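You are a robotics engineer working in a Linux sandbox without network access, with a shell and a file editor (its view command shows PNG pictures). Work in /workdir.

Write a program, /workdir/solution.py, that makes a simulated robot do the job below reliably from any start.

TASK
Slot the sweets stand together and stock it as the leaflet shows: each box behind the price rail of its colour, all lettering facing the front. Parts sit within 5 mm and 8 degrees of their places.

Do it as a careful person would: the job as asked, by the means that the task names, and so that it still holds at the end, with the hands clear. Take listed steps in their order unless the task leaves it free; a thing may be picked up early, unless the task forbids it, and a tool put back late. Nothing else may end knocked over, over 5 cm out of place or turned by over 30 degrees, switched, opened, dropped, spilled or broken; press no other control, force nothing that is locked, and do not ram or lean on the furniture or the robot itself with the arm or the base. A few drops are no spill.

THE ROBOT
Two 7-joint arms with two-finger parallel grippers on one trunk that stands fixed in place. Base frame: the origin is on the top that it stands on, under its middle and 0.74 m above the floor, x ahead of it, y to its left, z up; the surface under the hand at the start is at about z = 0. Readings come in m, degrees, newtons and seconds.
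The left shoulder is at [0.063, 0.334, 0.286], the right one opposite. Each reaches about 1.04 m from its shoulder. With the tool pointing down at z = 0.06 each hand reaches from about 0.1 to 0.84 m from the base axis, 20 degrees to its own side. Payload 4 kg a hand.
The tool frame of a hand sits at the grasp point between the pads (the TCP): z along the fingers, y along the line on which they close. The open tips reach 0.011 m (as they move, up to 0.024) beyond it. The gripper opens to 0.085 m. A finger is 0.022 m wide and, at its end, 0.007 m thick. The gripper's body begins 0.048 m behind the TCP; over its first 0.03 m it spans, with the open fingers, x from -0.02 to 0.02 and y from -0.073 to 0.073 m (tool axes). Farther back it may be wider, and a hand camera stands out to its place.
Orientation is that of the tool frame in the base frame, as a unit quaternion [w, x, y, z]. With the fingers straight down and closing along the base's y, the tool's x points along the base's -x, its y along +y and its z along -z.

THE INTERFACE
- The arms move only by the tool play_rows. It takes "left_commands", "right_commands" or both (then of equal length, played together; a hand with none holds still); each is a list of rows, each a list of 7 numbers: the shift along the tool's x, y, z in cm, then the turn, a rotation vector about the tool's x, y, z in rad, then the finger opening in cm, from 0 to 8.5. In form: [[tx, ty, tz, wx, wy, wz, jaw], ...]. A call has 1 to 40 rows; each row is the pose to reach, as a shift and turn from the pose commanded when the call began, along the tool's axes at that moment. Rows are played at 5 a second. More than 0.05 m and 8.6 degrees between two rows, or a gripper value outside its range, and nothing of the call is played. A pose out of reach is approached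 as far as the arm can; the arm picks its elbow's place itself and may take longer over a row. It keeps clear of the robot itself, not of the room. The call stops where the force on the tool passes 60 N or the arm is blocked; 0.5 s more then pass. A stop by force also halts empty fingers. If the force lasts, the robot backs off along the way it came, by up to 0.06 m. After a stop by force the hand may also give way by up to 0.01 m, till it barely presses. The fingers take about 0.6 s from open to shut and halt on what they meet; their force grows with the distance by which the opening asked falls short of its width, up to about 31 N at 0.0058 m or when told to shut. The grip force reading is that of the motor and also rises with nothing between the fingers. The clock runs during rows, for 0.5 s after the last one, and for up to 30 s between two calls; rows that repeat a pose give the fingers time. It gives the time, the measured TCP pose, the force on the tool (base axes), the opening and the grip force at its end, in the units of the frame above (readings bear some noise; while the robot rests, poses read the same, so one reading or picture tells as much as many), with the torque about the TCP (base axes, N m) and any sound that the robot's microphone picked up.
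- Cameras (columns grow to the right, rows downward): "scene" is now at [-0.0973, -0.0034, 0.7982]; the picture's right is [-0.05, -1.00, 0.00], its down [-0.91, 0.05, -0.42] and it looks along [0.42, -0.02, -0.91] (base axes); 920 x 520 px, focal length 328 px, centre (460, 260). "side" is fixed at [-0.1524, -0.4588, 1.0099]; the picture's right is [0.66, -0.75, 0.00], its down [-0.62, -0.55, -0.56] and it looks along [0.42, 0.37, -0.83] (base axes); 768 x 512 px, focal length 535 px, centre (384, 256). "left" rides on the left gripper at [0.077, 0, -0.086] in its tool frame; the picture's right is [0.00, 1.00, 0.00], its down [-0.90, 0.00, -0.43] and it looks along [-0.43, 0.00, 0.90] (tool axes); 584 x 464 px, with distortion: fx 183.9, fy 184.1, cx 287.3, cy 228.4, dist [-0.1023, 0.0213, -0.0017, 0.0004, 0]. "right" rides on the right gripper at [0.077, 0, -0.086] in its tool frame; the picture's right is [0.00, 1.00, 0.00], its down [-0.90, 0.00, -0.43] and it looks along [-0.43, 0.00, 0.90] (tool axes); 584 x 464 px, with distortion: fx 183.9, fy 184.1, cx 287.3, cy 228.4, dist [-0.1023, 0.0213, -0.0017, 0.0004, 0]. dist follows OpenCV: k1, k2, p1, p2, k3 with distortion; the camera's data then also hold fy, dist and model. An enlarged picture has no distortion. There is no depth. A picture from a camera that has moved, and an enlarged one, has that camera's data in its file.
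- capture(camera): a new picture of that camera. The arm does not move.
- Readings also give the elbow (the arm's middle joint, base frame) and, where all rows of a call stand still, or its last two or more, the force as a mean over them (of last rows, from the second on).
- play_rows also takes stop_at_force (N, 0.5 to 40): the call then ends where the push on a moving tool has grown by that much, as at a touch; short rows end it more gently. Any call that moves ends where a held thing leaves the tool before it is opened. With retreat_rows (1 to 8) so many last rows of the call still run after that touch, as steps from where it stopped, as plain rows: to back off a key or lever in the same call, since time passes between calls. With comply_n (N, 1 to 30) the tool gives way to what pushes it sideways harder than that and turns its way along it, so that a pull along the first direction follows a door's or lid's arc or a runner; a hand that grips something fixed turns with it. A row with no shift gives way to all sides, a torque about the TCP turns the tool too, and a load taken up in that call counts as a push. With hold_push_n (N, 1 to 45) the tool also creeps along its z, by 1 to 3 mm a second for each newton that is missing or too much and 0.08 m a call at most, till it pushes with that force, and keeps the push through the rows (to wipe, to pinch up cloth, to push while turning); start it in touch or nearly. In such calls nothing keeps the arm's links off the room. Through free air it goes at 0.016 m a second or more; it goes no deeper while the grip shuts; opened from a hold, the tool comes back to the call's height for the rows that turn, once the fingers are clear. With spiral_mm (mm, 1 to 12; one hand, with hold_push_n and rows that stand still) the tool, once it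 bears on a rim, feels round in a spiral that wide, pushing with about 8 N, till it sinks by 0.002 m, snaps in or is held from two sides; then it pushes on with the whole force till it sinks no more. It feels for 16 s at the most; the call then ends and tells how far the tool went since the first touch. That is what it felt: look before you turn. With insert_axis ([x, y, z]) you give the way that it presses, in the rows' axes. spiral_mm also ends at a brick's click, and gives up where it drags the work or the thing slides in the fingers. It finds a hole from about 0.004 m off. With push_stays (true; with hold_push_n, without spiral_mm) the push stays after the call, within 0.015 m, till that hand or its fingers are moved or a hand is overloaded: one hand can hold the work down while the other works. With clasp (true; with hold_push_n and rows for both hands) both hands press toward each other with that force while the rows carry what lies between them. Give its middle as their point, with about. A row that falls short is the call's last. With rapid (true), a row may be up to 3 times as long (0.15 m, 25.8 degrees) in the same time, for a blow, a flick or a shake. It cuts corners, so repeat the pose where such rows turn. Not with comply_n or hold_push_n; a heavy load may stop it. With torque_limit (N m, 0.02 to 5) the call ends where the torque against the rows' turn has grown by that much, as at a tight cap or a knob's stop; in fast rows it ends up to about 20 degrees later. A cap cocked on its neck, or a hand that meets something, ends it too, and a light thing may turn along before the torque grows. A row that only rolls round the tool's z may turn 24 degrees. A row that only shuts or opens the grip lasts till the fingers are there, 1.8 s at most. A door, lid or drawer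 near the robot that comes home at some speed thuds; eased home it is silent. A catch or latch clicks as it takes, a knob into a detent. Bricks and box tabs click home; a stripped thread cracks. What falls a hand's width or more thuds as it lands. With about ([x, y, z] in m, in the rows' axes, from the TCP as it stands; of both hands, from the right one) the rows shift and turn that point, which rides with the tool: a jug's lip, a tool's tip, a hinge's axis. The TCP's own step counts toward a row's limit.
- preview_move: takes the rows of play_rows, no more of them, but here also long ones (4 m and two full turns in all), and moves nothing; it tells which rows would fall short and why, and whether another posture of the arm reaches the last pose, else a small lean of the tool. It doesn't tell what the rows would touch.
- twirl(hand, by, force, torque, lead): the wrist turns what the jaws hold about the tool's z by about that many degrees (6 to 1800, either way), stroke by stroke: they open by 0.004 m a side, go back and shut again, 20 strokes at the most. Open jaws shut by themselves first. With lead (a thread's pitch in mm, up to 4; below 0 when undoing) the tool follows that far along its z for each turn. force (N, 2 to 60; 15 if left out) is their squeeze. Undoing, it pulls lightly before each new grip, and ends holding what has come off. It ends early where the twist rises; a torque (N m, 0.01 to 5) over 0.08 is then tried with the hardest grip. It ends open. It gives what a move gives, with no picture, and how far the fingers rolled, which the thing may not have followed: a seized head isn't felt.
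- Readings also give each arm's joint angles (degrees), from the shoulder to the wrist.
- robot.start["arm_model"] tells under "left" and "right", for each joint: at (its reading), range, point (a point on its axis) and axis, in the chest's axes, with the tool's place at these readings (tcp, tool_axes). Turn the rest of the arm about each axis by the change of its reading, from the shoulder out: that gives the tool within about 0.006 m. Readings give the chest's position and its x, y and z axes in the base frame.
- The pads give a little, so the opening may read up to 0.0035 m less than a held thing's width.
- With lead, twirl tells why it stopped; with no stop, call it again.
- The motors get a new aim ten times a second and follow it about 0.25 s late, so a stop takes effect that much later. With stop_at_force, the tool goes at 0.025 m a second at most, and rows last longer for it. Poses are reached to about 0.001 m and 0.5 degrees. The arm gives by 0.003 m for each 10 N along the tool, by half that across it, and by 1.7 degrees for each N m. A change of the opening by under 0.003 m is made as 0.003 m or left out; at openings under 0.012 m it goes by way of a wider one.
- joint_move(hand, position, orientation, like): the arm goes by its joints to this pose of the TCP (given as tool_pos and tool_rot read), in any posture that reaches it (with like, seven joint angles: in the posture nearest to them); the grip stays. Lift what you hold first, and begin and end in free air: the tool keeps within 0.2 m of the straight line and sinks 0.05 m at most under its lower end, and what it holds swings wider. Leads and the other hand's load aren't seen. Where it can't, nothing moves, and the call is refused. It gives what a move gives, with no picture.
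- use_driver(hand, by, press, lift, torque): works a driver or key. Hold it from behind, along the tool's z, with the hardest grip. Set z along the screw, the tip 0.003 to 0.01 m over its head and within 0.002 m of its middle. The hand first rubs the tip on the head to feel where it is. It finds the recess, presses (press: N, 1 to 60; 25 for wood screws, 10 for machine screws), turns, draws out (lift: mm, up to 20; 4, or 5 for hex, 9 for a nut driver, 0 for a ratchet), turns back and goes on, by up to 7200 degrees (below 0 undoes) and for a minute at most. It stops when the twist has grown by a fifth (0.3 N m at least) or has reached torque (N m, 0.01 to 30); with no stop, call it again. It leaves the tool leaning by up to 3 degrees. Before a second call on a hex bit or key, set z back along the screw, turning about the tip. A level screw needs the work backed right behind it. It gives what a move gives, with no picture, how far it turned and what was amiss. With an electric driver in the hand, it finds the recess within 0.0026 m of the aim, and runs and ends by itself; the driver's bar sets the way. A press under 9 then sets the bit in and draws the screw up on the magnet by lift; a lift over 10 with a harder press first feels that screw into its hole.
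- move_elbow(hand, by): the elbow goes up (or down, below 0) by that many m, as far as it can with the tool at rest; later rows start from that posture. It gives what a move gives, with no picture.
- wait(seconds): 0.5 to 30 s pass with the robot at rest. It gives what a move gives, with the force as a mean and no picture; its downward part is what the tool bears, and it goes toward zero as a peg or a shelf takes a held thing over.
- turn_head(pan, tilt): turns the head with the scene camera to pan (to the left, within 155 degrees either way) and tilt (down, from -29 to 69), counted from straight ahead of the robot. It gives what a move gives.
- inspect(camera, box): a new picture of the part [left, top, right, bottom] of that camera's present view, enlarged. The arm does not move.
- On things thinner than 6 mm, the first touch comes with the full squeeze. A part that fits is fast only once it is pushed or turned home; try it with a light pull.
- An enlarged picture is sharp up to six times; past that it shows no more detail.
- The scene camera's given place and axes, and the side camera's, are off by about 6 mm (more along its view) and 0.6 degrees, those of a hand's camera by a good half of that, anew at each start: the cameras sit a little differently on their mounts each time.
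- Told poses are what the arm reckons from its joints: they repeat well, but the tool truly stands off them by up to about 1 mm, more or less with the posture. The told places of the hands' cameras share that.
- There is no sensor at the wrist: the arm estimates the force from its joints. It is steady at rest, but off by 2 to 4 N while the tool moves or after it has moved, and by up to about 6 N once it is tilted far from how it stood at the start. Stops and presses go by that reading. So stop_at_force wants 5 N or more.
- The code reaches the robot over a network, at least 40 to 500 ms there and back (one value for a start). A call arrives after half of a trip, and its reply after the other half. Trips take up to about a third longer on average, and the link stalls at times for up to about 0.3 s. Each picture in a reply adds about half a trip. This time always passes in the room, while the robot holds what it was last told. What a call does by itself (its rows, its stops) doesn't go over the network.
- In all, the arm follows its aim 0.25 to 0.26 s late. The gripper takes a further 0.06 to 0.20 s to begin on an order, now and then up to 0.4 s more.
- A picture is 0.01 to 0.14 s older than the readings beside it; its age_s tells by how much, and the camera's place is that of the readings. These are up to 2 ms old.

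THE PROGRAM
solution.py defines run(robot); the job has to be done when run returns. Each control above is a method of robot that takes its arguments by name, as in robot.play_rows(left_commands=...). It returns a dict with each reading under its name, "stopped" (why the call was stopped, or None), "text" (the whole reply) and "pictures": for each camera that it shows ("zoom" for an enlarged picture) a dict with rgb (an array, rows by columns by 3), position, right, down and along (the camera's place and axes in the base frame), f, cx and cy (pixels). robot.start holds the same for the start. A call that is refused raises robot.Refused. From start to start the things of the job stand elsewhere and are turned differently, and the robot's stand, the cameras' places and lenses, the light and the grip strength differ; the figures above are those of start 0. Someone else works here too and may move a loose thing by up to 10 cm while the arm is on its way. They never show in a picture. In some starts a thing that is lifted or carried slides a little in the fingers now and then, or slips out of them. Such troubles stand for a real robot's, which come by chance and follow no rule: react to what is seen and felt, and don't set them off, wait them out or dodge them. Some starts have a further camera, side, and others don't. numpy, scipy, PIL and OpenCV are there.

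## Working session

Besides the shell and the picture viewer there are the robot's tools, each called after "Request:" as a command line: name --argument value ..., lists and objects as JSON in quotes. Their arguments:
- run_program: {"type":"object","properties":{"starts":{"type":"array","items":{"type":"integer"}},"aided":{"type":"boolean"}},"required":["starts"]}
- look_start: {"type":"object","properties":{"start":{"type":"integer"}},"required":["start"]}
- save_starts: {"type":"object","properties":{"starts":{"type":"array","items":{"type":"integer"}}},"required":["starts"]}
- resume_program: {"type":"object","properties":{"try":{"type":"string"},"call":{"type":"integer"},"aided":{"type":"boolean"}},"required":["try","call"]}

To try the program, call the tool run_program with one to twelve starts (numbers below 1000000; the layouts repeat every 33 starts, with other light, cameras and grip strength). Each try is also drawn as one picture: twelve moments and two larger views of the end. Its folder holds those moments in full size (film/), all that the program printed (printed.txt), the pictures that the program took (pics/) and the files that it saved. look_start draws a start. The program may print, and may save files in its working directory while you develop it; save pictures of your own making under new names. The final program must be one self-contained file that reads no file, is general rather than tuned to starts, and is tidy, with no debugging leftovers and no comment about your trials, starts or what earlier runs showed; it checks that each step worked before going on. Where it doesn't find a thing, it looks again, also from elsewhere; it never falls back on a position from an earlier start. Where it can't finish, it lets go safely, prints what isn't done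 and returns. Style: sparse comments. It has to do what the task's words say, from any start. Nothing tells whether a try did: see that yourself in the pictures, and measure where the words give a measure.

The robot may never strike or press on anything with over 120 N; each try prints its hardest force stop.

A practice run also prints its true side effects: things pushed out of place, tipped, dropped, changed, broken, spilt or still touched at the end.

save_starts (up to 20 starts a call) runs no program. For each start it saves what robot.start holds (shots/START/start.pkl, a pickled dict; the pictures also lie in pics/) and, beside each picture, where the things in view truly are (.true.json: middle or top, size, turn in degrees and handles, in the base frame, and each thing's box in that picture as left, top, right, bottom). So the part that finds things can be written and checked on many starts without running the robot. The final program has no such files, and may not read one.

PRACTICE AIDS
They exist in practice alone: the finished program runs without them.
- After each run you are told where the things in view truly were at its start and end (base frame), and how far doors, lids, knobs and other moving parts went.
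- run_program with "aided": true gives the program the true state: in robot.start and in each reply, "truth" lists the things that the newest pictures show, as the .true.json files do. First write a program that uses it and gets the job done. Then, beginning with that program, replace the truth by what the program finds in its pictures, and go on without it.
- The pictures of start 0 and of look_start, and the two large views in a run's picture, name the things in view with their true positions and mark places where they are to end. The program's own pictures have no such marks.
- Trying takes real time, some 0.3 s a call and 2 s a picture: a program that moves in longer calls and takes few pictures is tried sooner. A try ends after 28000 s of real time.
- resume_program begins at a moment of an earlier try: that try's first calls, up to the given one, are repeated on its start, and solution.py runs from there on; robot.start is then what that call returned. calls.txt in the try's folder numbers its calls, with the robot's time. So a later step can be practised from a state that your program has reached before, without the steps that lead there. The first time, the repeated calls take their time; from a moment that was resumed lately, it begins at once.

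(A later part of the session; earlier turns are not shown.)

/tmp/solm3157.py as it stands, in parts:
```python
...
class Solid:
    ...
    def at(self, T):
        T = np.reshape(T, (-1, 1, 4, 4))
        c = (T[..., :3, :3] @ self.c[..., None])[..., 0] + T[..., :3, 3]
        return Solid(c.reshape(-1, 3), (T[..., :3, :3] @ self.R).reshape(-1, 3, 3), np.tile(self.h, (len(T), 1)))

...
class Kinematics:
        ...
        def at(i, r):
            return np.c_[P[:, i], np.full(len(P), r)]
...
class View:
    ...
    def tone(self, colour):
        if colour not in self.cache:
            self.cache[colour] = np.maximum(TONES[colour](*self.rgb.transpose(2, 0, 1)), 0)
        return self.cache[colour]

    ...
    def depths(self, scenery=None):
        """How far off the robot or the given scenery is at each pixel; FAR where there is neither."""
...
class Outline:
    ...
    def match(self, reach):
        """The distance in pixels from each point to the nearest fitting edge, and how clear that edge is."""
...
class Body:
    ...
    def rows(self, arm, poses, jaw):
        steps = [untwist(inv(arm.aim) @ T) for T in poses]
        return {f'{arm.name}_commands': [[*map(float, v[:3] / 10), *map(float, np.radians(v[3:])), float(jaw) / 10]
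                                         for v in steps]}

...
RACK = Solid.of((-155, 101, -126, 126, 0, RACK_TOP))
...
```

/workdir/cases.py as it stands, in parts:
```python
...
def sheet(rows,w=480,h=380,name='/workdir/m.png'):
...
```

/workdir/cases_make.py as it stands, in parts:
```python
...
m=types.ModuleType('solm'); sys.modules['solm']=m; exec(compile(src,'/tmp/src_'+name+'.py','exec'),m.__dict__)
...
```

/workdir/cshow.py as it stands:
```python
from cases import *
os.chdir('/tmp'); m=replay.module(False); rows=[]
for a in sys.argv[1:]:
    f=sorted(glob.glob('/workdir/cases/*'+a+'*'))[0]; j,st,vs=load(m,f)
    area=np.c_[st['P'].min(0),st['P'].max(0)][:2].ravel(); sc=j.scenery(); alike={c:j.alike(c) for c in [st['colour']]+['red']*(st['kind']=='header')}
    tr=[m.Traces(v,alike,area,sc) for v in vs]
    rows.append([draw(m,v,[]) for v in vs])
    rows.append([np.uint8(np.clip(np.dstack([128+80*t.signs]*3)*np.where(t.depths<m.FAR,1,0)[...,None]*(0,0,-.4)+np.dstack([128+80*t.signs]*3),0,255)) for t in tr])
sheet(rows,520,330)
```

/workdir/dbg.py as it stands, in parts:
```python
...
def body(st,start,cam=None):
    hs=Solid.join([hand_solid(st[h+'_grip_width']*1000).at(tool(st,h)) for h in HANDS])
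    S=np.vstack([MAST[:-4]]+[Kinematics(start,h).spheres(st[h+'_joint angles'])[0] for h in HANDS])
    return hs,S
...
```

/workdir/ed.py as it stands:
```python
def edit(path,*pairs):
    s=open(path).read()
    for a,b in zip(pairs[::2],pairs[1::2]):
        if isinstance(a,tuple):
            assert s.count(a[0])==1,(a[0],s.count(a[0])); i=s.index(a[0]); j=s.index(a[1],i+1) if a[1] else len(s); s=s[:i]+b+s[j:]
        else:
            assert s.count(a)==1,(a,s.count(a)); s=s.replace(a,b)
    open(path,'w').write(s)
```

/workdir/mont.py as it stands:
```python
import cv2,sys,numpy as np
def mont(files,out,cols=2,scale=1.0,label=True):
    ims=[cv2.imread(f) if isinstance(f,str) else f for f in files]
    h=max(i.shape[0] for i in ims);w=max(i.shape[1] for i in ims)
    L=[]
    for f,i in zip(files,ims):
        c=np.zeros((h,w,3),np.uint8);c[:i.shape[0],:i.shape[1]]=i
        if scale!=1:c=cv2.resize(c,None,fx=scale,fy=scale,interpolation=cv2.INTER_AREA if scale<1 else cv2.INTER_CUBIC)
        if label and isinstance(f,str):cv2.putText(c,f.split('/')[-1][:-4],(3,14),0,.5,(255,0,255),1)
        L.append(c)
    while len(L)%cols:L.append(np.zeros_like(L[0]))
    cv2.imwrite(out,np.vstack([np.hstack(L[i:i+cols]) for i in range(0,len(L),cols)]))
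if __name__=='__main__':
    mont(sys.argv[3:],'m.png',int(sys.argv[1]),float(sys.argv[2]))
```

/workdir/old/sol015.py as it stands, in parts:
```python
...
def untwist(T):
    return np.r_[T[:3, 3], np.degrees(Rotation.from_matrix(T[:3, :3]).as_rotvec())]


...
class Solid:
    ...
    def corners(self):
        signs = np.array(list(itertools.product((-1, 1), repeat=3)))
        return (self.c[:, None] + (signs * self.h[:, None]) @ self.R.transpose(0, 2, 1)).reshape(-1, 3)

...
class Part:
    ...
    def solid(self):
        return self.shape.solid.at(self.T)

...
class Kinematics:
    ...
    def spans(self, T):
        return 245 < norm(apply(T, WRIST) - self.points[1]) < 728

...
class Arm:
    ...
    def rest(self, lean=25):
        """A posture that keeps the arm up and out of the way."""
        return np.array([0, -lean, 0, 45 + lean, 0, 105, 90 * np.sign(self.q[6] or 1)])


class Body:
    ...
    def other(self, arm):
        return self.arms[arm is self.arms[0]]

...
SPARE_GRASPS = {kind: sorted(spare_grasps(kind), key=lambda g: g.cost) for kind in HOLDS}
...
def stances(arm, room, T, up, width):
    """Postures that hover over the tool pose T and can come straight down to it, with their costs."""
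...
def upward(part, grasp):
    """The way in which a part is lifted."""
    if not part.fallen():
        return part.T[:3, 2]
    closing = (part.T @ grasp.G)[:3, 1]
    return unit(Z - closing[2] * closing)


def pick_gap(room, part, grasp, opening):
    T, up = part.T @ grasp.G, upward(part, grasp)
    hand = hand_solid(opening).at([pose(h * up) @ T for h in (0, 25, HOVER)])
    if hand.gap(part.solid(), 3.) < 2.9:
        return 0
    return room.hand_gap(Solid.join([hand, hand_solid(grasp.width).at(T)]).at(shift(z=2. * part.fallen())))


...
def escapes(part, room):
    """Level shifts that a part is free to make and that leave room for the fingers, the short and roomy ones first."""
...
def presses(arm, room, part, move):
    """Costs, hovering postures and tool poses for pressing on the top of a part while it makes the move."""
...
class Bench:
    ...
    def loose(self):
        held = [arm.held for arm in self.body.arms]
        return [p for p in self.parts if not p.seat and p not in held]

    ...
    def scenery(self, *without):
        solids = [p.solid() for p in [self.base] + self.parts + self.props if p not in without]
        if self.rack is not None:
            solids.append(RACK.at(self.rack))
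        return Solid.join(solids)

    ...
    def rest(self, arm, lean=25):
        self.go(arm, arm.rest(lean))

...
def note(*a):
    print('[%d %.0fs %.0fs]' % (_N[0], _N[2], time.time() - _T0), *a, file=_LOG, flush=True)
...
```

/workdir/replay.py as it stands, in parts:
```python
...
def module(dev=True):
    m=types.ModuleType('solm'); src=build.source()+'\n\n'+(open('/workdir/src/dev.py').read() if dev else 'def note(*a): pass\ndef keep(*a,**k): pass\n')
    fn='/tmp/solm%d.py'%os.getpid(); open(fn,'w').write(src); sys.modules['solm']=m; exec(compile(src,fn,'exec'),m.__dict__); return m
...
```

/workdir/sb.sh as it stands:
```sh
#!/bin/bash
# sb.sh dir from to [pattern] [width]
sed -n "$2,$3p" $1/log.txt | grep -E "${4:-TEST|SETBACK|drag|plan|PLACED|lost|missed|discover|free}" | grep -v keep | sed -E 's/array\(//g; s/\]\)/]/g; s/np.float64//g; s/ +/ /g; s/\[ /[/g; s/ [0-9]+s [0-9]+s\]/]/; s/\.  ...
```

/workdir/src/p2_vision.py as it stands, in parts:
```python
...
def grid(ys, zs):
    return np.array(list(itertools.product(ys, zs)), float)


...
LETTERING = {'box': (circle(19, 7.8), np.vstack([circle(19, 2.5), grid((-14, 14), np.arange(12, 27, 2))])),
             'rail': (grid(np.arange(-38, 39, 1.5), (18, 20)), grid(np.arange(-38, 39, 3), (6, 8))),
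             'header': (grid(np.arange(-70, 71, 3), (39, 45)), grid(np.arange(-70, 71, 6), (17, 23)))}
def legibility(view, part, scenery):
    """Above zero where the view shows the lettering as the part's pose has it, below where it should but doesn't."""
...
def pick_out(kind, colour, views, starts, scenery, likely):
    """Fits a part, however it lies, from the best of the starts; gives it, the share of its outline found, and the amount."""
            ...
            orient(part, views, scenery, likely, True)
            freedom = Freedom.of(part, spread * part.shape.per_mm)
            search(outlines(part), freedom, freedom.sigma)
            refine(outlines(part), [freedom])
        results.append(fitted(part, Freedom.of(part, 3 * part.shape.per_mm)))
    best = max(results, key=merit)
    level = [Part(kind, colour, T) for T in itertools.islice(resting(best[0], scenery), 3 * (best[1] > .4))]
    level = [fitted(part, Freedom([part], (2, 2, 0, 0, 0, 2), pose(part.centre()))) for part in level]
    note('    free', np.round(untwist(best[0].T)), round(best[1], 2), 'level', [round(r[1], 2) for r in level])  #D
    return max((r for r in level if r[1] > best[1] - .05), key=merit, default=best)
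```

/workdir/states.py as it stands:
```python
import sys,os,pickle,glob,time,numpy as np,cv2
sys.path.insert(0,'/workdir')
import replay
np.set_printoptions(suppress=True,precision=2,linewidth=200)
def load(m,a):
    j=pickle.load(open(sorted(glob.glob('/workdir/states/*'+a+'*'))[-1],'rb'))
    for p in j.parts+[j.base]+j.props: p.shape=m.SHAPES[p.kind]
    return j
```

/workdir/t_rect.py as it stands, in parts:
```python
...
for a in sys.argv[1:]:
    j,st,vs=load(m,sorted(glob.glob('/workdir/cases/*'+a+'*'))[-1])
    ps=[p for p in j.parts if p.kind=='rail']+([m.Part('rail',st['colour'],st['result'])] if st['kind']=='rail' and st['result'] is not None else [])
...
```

```bash
cd /workdir && export OMP_NUM_THREADS=1; (timeout 900 python3 cases_make.py runs/015_start70 old/sol015.py 449 > /dev/null 2>&1 &) ; cat > t_why.py <<'E'
from states import *
from collections import Counter
os.chdir('/tmp'); m=replay.module(False)
j=load(m,sys.argv[1]); part=[p for p in j.loose() if p.stray][0]; print(part,m.untwist(part.T),'rack',m.untwist(j.rack),m.untwist(m.inv(j.rack)@part.T),'limit',j.right_limit, len(m.SPARE_GRASPS[part.kind]))
for arm in j.body.arms:
    room=j.room(arm,part,other=j.body.other(arm).rest(55)); c=Counter(); t=time.time(); best=-99
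    for g in m.SPARE_GRASPS[part.kind]:
        T=part.T@g.G
        if T[2,2]>-.6 or g.askew and abs(T[2,1])>.17: continue
        if not arm.kin.spans(T): c['span']+=1; continue
        gap=max(m.pick_gap(room,part,g,w) for w in g.openings); best=max(best,gap)
        if gap<2: c['gap']+=1; continue
        if not m.stances(arm,room,T,m.upward(part,g),g.openings[0]): c['stance']+=1; continue
        c['ok']+=1
    print(arm.name,c,round(best,1),'%.1fs'%(time.time()-t))
    t=time.time(); E=m.escapes(part,room); print(' escapes',len(E),np.round(E[:6])[:,:2].tolist() if E else '', '%.1fs'%(time.time()-t))
    t=time.time(); print(' presses',[len(list(m.presses(arm,room,part,e))) for e in E[:6]],'%.1fs'%(time.time()-t))
E
python3 t_why.py 83_337; python3 mont.py 3 .75 runs/015_start83/k08[5-7]* runs/015_start70/k11[5-7]*
```

```text
red rail [ 203.91 -439.11   17.6    -9.04  -79.96  -10.38] rack [ 302.48 -456.66    0.      0.      0.     -9.39] [-100.12    1.23   17.6    -2.46  -80.31   -2.58] limit -715.1321350488954 2884
left Counter({'span': 136, 'gap': 74}) 1.5 0.4s
 escapes 311 [[19.0, 7.0], [-19.0, 7.0], [3.0, 20.0], [7.0, 19.0], [19.0, -7.0], [-0.0, -20.0]] 0.4s
 presses [230, 175, 229, 229, 201, 186] 5.5s
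right Counter({'span': 122, 'gap': 88}) 0 0.6s
 escapes 311 [[7.0, 19.0], [15.0, -13.0], [-15.0, 13.0], [20.0, -3.0], [-3.0, -20.0], [15.0, 13.0]] 0.2s
 presses [223, 327, 181, 339, 250, 267] 8.3s
```

View /workdir/m.png

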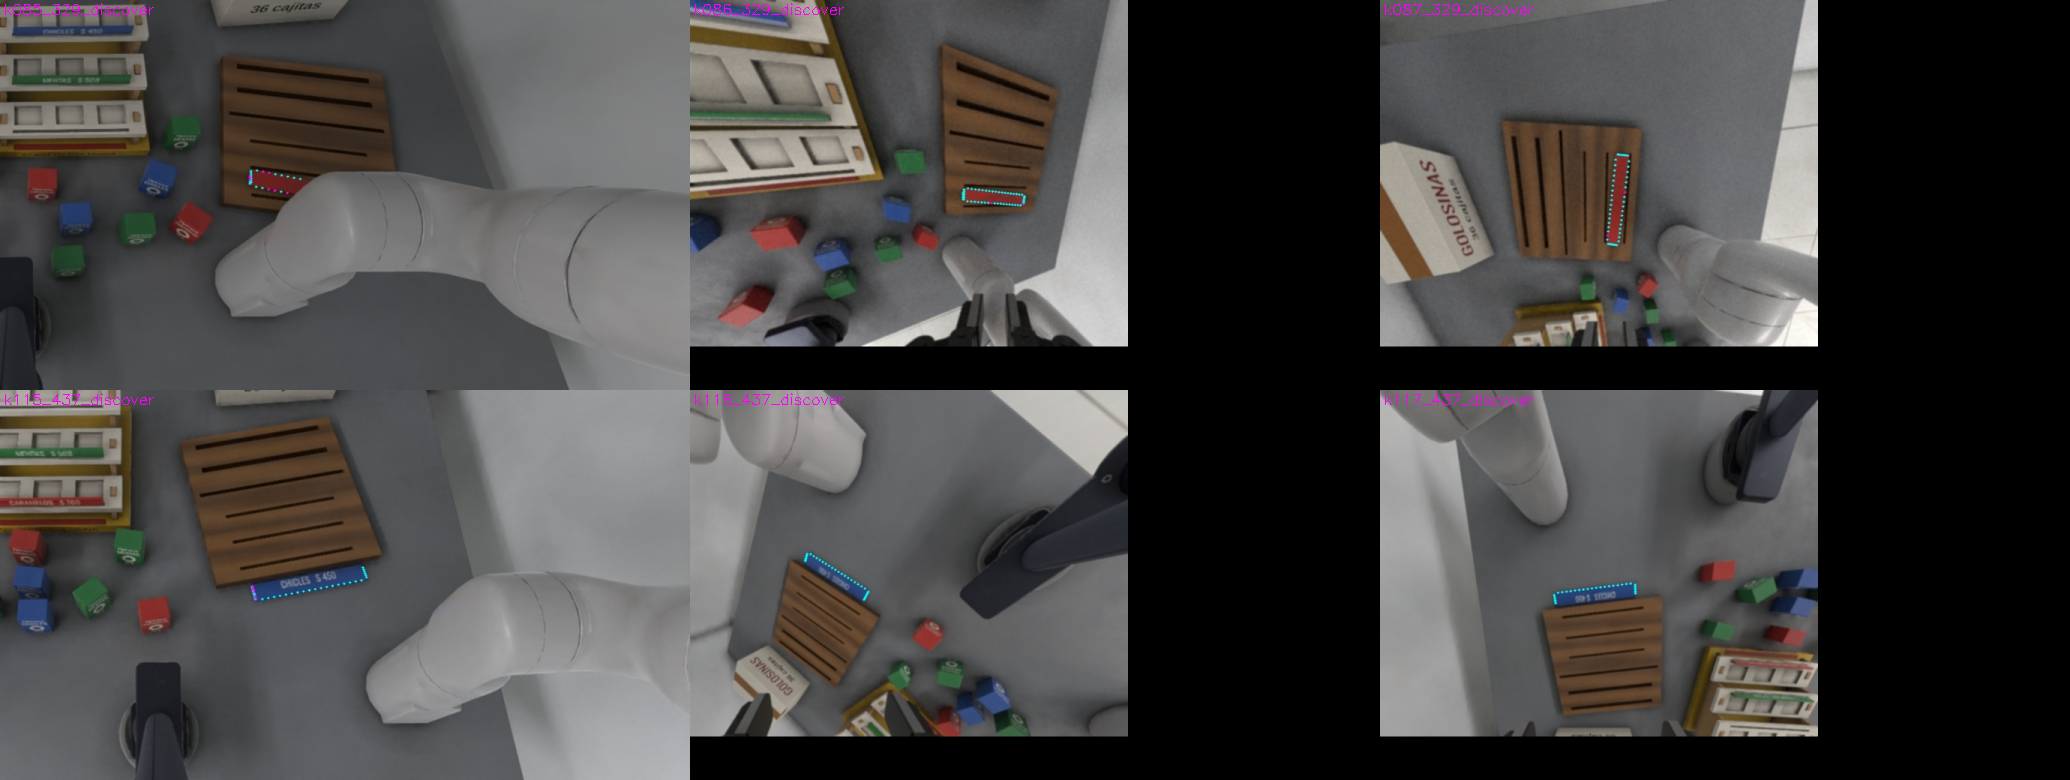

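```bash
cd /workdir && ./sb.sh runs/015_start83 463 525 "free|discover" ; echo; grep -hE "free .*level \[np" runs/015_start*/log.txt | sed -E 's/np.float64//g; s/ +/ /g; s/\[ /[/g; s/^\[[^]]*\]//; s/\. / /g' | awk '{print}' | python3 -c "
import sys,re
n=0
for l in sys.stdin:
    m=re.match(r' *free \[(.*?)\] ([0-9.]+) level \[(.*)\]',l); f=float(m[2]); L=[float(x) for x in re.findall(r'[0-9.]+',m[3])]
    if f>.6 and max(L)<f-.02: print(m[1],f,L)
    n+=f>.6
print(n)"
```

```text
[329] free [205 -429 74 -3 -17 -13] 0.27 level []
[329] discover rail red [201 -427 86] 0.27 35
[329] free [204 -440 17 -9 -82 -11] 0.97 level [(0.91)]
[329] discover rail red [191 -437 19] 0.97 119
[335] free [204 -439 18 -9 -80 -10] 0.88 level [(0.82)]
[335] discover rail red [191 -436 20] 0.88 120

92 170 3 -1 -0 71. 0.91 [0.77]
92 170 3 -1 -1 71. 0.98 [0.88]
372 -482 21 5 -91 5. 0.79 [0.76]
338 -487 22 17 -100 14. 0.9 [0.8]
380 -567 18 14 -89 15. 1.0 [0.96]
473 31 -0 -57 -71 -62. 0.82 [0.77]
391 -186 20 -8 89 7. 0.85 [0.82]
392 -186 20 -8 90 8. 0.83 [0.72]
390 -214 24 -8 94 7. 0.88 [0.79]
390 -214 20 -8 90 7. 0.76 [0.68]
385 -225 20 -9 89 9. 0.74 [0.67]
385 -225 20 -9 89 9. 0.73 [0.67]
385 -225 20 -9 89 9. 0.73 [0.69]
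385 -225 20 -9 89 9. 0.74 [0.69]
395 -241 20 -9 89 9. 0.77 [0.74]
395 -241 20 -9 89 9. 0.78 [0.74]
395 -241 20 -9 89 9. 0.78 [0.74]
395 -241 20 -9 89 9. 0.78 [0.75]
248 -206 21 -12 94 10. 0.9 [0.84]
248 -205 20 -11 90 11. 0.77 [0.69]
349 -499 20 3 94 -2. 0.88 [0.85]
349 -499 19 3 89 -2. 0.94 [0.85]
379 -363 18 7 -86 8. 0.91 [0.83]
410 -367 20 7 -86 8. 0.89 [0.8]
366 -288 22 -22 98 18. 0.91 [0.79]
456 -503 18 1 -86 1. 0.92 [0.81]
252 -270 17 -0 -0 -10. 0.92 [0.84]
204 -440 17 -9 -82 -11. 0.97 [0.91]
204 -439 18 -9 -80 -10. 0.88 [0.82]
97
```

```bash
cd /workdir && export OMP_NUM_THREADS=1; PYTHONPATH=/workdir python3 - <<'E'
from ed import edit
edit('src/p2_vision.py', "note('    free', np.round(untwist(best[0].T)), round(best[1], 2), 'level', [round(r[1], 2) for r in level])  #D",
 "note('    free', np.round(untwist(best[0].T)), '%.2f/%d' % best[1:], 'gap %.1f' % best[0].solid().gap(scenery), 'level', ['%.2f/%d d%.1f' % (*r[1:], norm(r[0].solid().corners() - best[0].solid().corners(), axis=1).max()) for r in level])  #D",
 "'rail': (grid(np.arange(-38, 39, 1.5), (18, 20)), grid(np.arange(-38, 39, 3), (6, 8))),",
 "'rail': (grid(np.arange(-38, 39, 1.5), (18, 20)), grid(np.r_[-76:-55:3, 58:77:3], (18, 20))),")
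E
(printf "76 700\n68 620\n81 600\n75 770\n80 640\n67 600\n71 630\n" | xargs -P1 -L1 bash -c 'timeout 500 python3 cases_make.py runs/015_start$0 old/sol015.py $1 >/dev/null 2>&1' &) 
cat > t_lev.py <<'E'
from cases import *
os.chdir('/tmp'); m=replay.module(False); np.set_printoptions(suppress=True,precision=2,linewidth=200)
L=[]; m.note=lambda *a: L.append(a) if a[0].strip()=='free' else None
for a in sys.argv[1:]:
  for f in sorted(glob.glob('/workdir/cases/*'+a+'*')):
    j,st,vs=load(m,f)
    if st['result'] is None: continue
    L.clear(); r=m.pick_out(st['kind'],st['colour'],vs,[st['result']],j.scenery(),st['result'])
    if L[0][-1]: print(os.path.basename(f)[4:-4],st['kind'],*[str(x).replace('  ',' ').replace('.  ',' ').replace('. ',' ') for x in L[0][1:]], [round(sum(m.legibility(v,m.Part('rail','',r[0].T@f),j.scenery()) for v in vs),2).__float__() for f in r[0].shape.flips] if st['kind']=='rail' else '')
E
python3 t_lev.py 015_start70 015_start83 015_start78
```

```text
start70_233_5 header [ 391 -186 20 -8 89 7.] 0.85/273 gap -1.0 level ['0.81/276 d1.2'] 
start70_239_6 header [ 392 -186 20 -8 90 8.] 0.84/228 gap -0.9 level ['0.72/231 d0.9'] 
start70_256_7 header [ 390 -214 23 -8 94 7.] 0.87/285 gap -1.7 level ['0.79/261 d3.4'] 
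start70_265_8 header [ 390 -214 20 -8 90 7.] 0.75/217 gap -1.0 level ['0.68/220 d1.0'] 
start70_282_9 header [ 385 -226 20 -9 90 8.] 0.87/280 gap -0.9 level ['0.87/292 d1.1'] 
start70_288_10 header [ 385 -225 20 -9 89 9.] 0.72/216 gap -1.1 level ['0.69/224 d1.1'] 
start70_306_11 header [ 395 -241 21 -9 91 9.] 0.84/279 gap 0.0 level ['0.82/273 d1.1'] 
start70_314_12 header [ 395 -241 20 -9 89 9.] 0.78/242 gap -0.9 level ['0.74/242 d0.9'] 
start70_372_13 rail [ 248 -206 20 -12 93 10.] 0.89/120 gap -2.8 level ['0.84/128 d2.9'] [0.76, -0.18, 0.0, 0.0]
start70_378_14 rail [ 248 -206 17 -10 79 11.] 0.83/127 gap -3.1 level ['0.69/105 d3.2'] [0.59, -0.21, 0.0, 0.0]
start83_167_3 shelf [ 70 160 0 0 -0 109.] 0.98/652 gap 40.0 level ['0.98/647 d0.9'] 
start83_176_4 shelf [ 70 160 -1 -0 0 109.] 0.95/559 gap 40.0 level ['0.95/558 d1.5'] 
start83_221_5 header [ 396 -428 21 -7 -91 -7.] 0.86/271 gap -0.4 level ['0.87/273 d0.8'] 
start83_227_6 header [ 396 -428 21 -7 -90 -7.] 0.78/261 gap -0.5 level ['0.77/256 d0.6'] 
start83_329_7 rail [ 204 -440 17 -9 -81 -11.] 0.96/117 gap -3.5 level ['0.91/114 d3.6'] [0.0, 0.0, -0.17, -0.15]
start83_335_8 rail [ 204 -439 18 -9 -80 -10.] 0.88/120 gap -2.6 level ['0.82/125 d2.8'] [0.0, 0.0, -0.25, -0.29]
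start78_077_1 side [ 338 -455 17 0 0 -76.] 0.76/480 gap -1.9 level ['0.76/491 d1.6', '0.75/510 d2.0'] 
start78_084_2 side [ 339 -455 18 0 0 -77.] 0.74/492 gap -0.8 level ['0.75/509 d0.5', '0.74/506 d0.9'] 
start78_219_5 header [ 287 -468 20 -10 91 9.] 0.80/226 gap -2.5 level ['0.78/249 d2.6'] 
start78_225_6 header [ 287 -468 20 -10 90 9.] 0.77/228 gap -1.1 level ['0.76/246 d1.2'] 
start78_330_7 rail [ 264 -467 18 -0 -2 13.] 0.87/135 gap -0.2 level ['0.92/141 d1.1'] [0.16, 0.02, -0.01, -0.01]
start78_336_8 rail [ 263 -467 17 -0 1 13.] 0.96/112 gap -1.8 level ['0.95/163 d1.8'] [0.13, -0.04, -0.06, -0.06]
start78_371_9 box [216 -86 -0 -0 -0 174.] 0.87/131 gap 13.0 level ['0.87/130 d0.3'] 
start78_377_10 box [215 -87 1 -1 0 175.] 0.91/135 gap 13.5 level ['0.92/136 d1.0'] 
start78_439_11 box [273 -45 1 0 0 6.] 0.86/139 gap 16.6 level ['0.86/138 d0.9'] 
start78_445_12 box [273 -45 1 0 -0 6.] 0.77/125 gap 16.4 level ['0.77/125 d0.7'] 
```

```bash
cd /workdir && python3 cshow.py 015_start82_072_1 015_start79_051_1 && cp m.png m0.png && cat > t_tone.py <<'E'
from cases import *
os.chdir('/tmp'); m=replay.module(False); rows=[]
for a in sys.argv[1:]:
    j,st,vs=load(m,sorted(glob.glob('/workdir/cases/*'+a+'*'))[0])
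    rows.append([cv2.applyColorMap(np.uint8(np.clip(v.tone('tan')*200,0,255)),cv2.COLORMAP_TURBO) for v in vs])
sheet(rows,560,340)
E
python3 t_tone.py 015_start82_072_1 015_start79_051_1 015_start78_077_1; python3 -c "
import cv2,numpy as np
a=cv2.imread('m0.png')[:660];b=cv2.imread('m.png'); a=cv2.resize(a,(b.shape[1],int(a.shape[0]*b.shape[1]/a.shape[1]))); cv2.imwrite('m.png',np.vstack([a,b]))"
```

```text
(no output)
```

View /workdir/m.png

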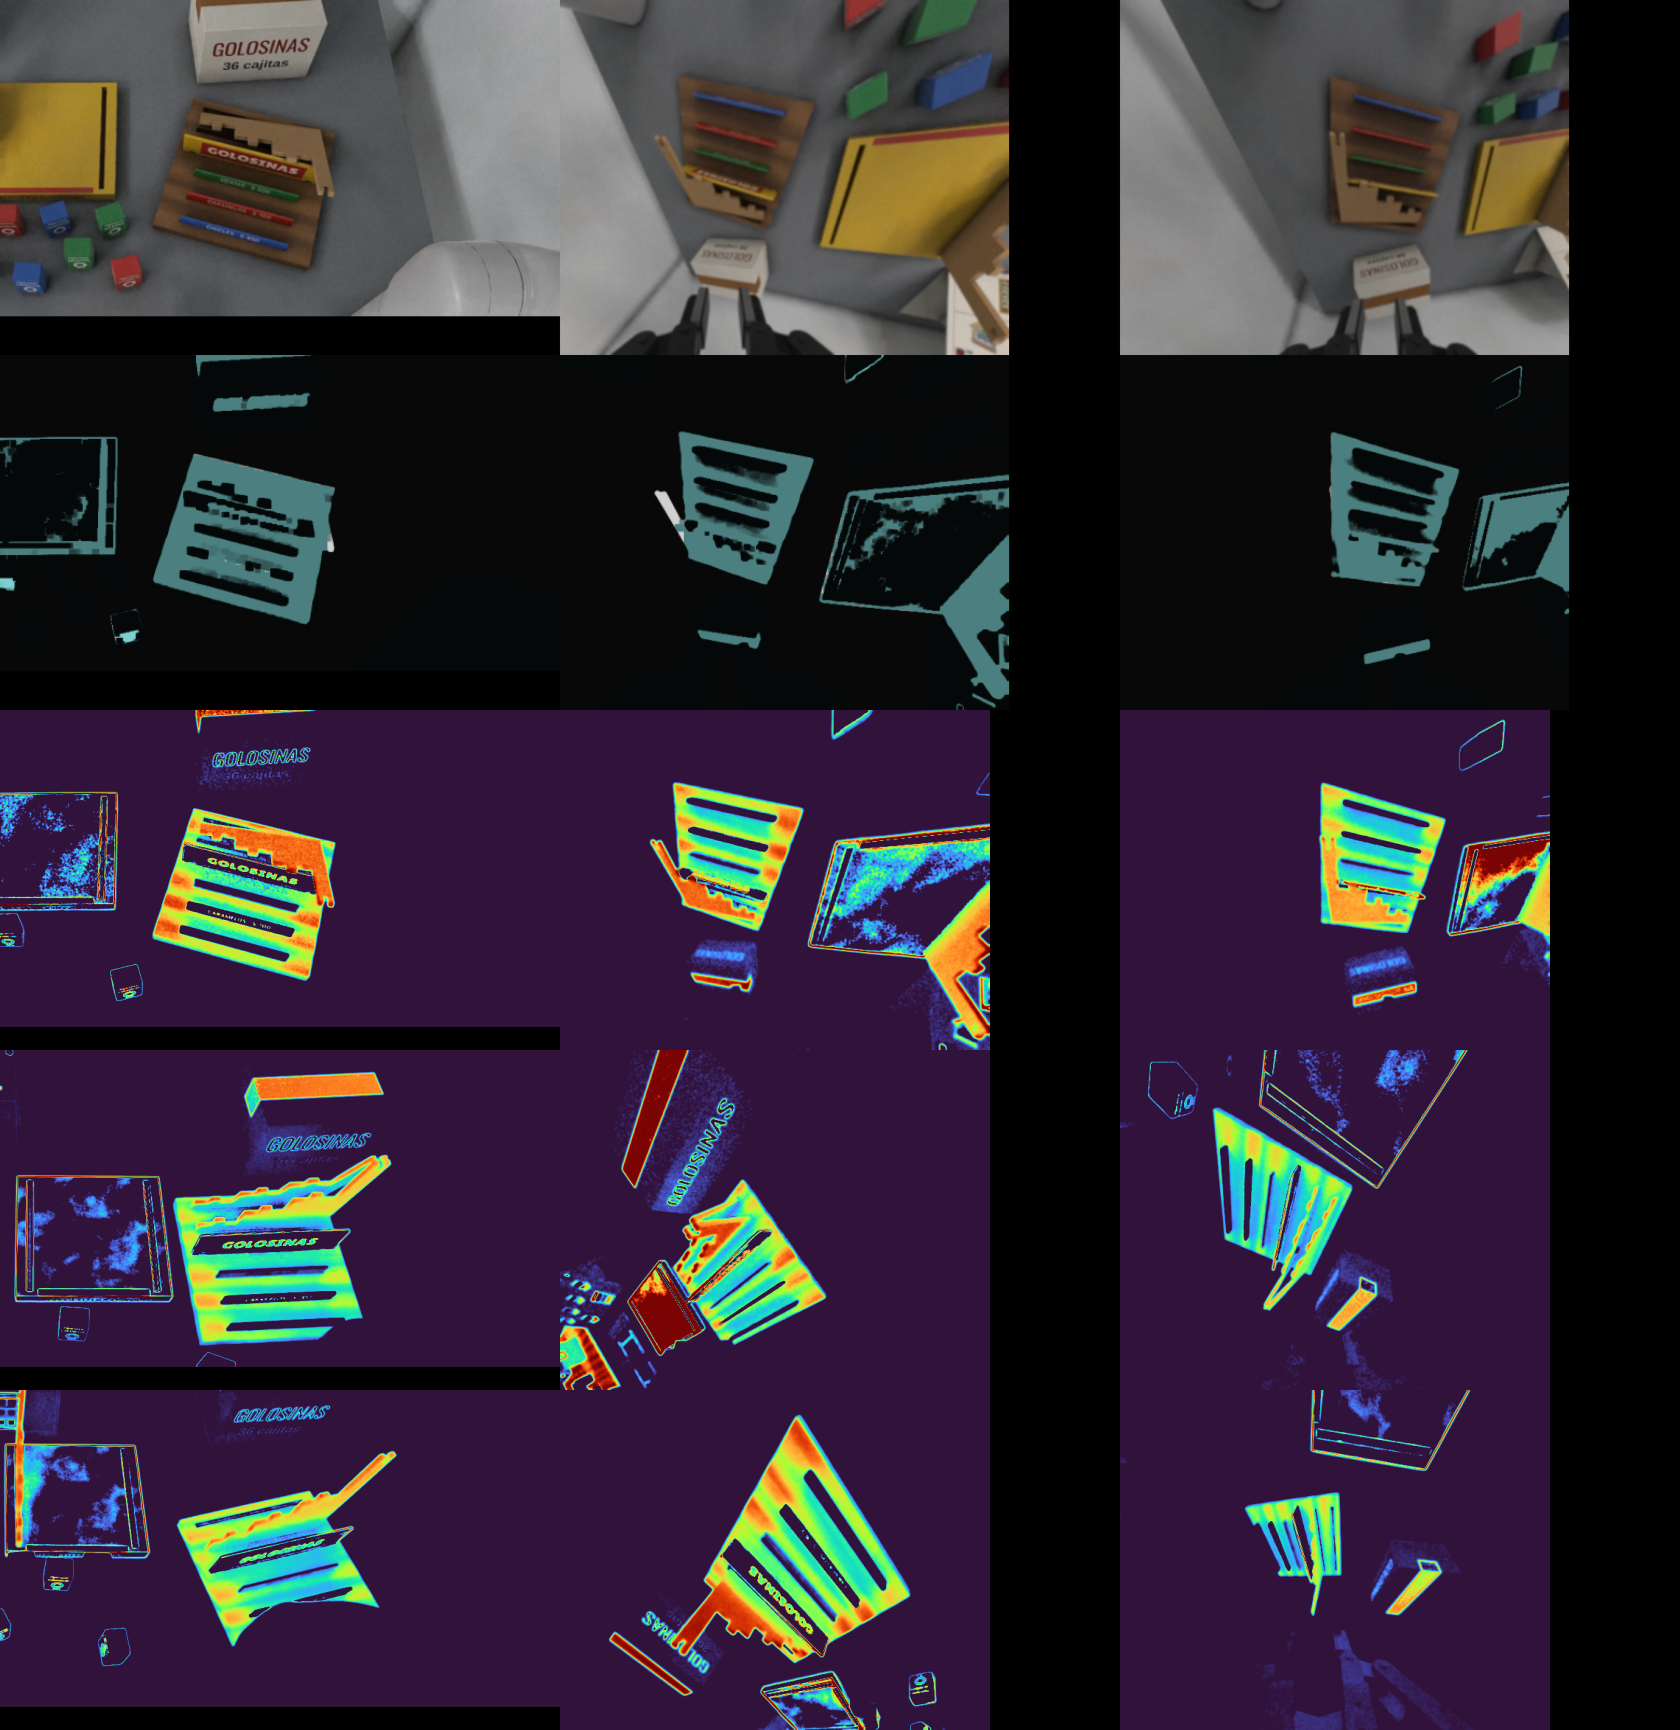

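```bash
cd /workdir && cat > t_tone.py <<'E'
from cases import *
os.chdir('/tmp'); m=replay.module(False); rows=[]
for a in sys.argv[1:]:
    j,st,vs=load(m,sorted(glob.glob('/workdir/cases/*'+a+'*'))[0]); row=[]
    for v in vs:
        r,g,b=cv2.GaussianBlur(v.rgb,(0,0),1).transpose(2,0,1); tan=v.tone('tan')>.2
        rack=(v.depths(m.RACK.at(j.rack))<m.FAR)&tan
        h=(g+b)/2/np.maximum(r,.05); med=np.median(h[rack]); print(a,np.round(np.percentile(h[rack],[10,30,50,70,90]),2))
        row.append(cv2.applyColorMap(np.uint8(np.clip(128+(h-med)*1000,1,255)*tan),cv2.COLORMAP_TURBO))
    rows.append(row)
sheet(rows,520,300)
E
python3 t_tone.py 015_start82_072_1 015_start79_051_1 015_start78_077_1 015_start83_051 | tr '\n' ' '
```

```text
015_start82_072_1 [0.56 0.59 0.61 0.65 0.67] 015_start82_072_1 [0.58 0.61 0.63 0.66 0.69] 015_start82_072_1 [0.6  0.63 0.66 0.66 0.69] 015_start79_051_1 [0.56 0.6  0.62 0.64 0.66] 015_start79_051_1 [0.58 0.64 0.66 0.7  0.75] 015_start79_051_1 [0.57 0.6  0.62 0.64 0.67] 015_start78_077_1 [0.57 0.6  0.62 0.64 0.67] 015_start78_077_1 [0.59 0.62 0.63 0.65 0.69] 015_start78_077_1 [0.57 0.6  0.62 0.64 0.67] 015_start83_051 [0.56 0.59 0.61 0.63 0.66] 015_start83_051 [0.57 0.61 0.63 0.66 0.71] 015_start83_051 [0.56 0.59 0.61 0.63 0.67] 
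```

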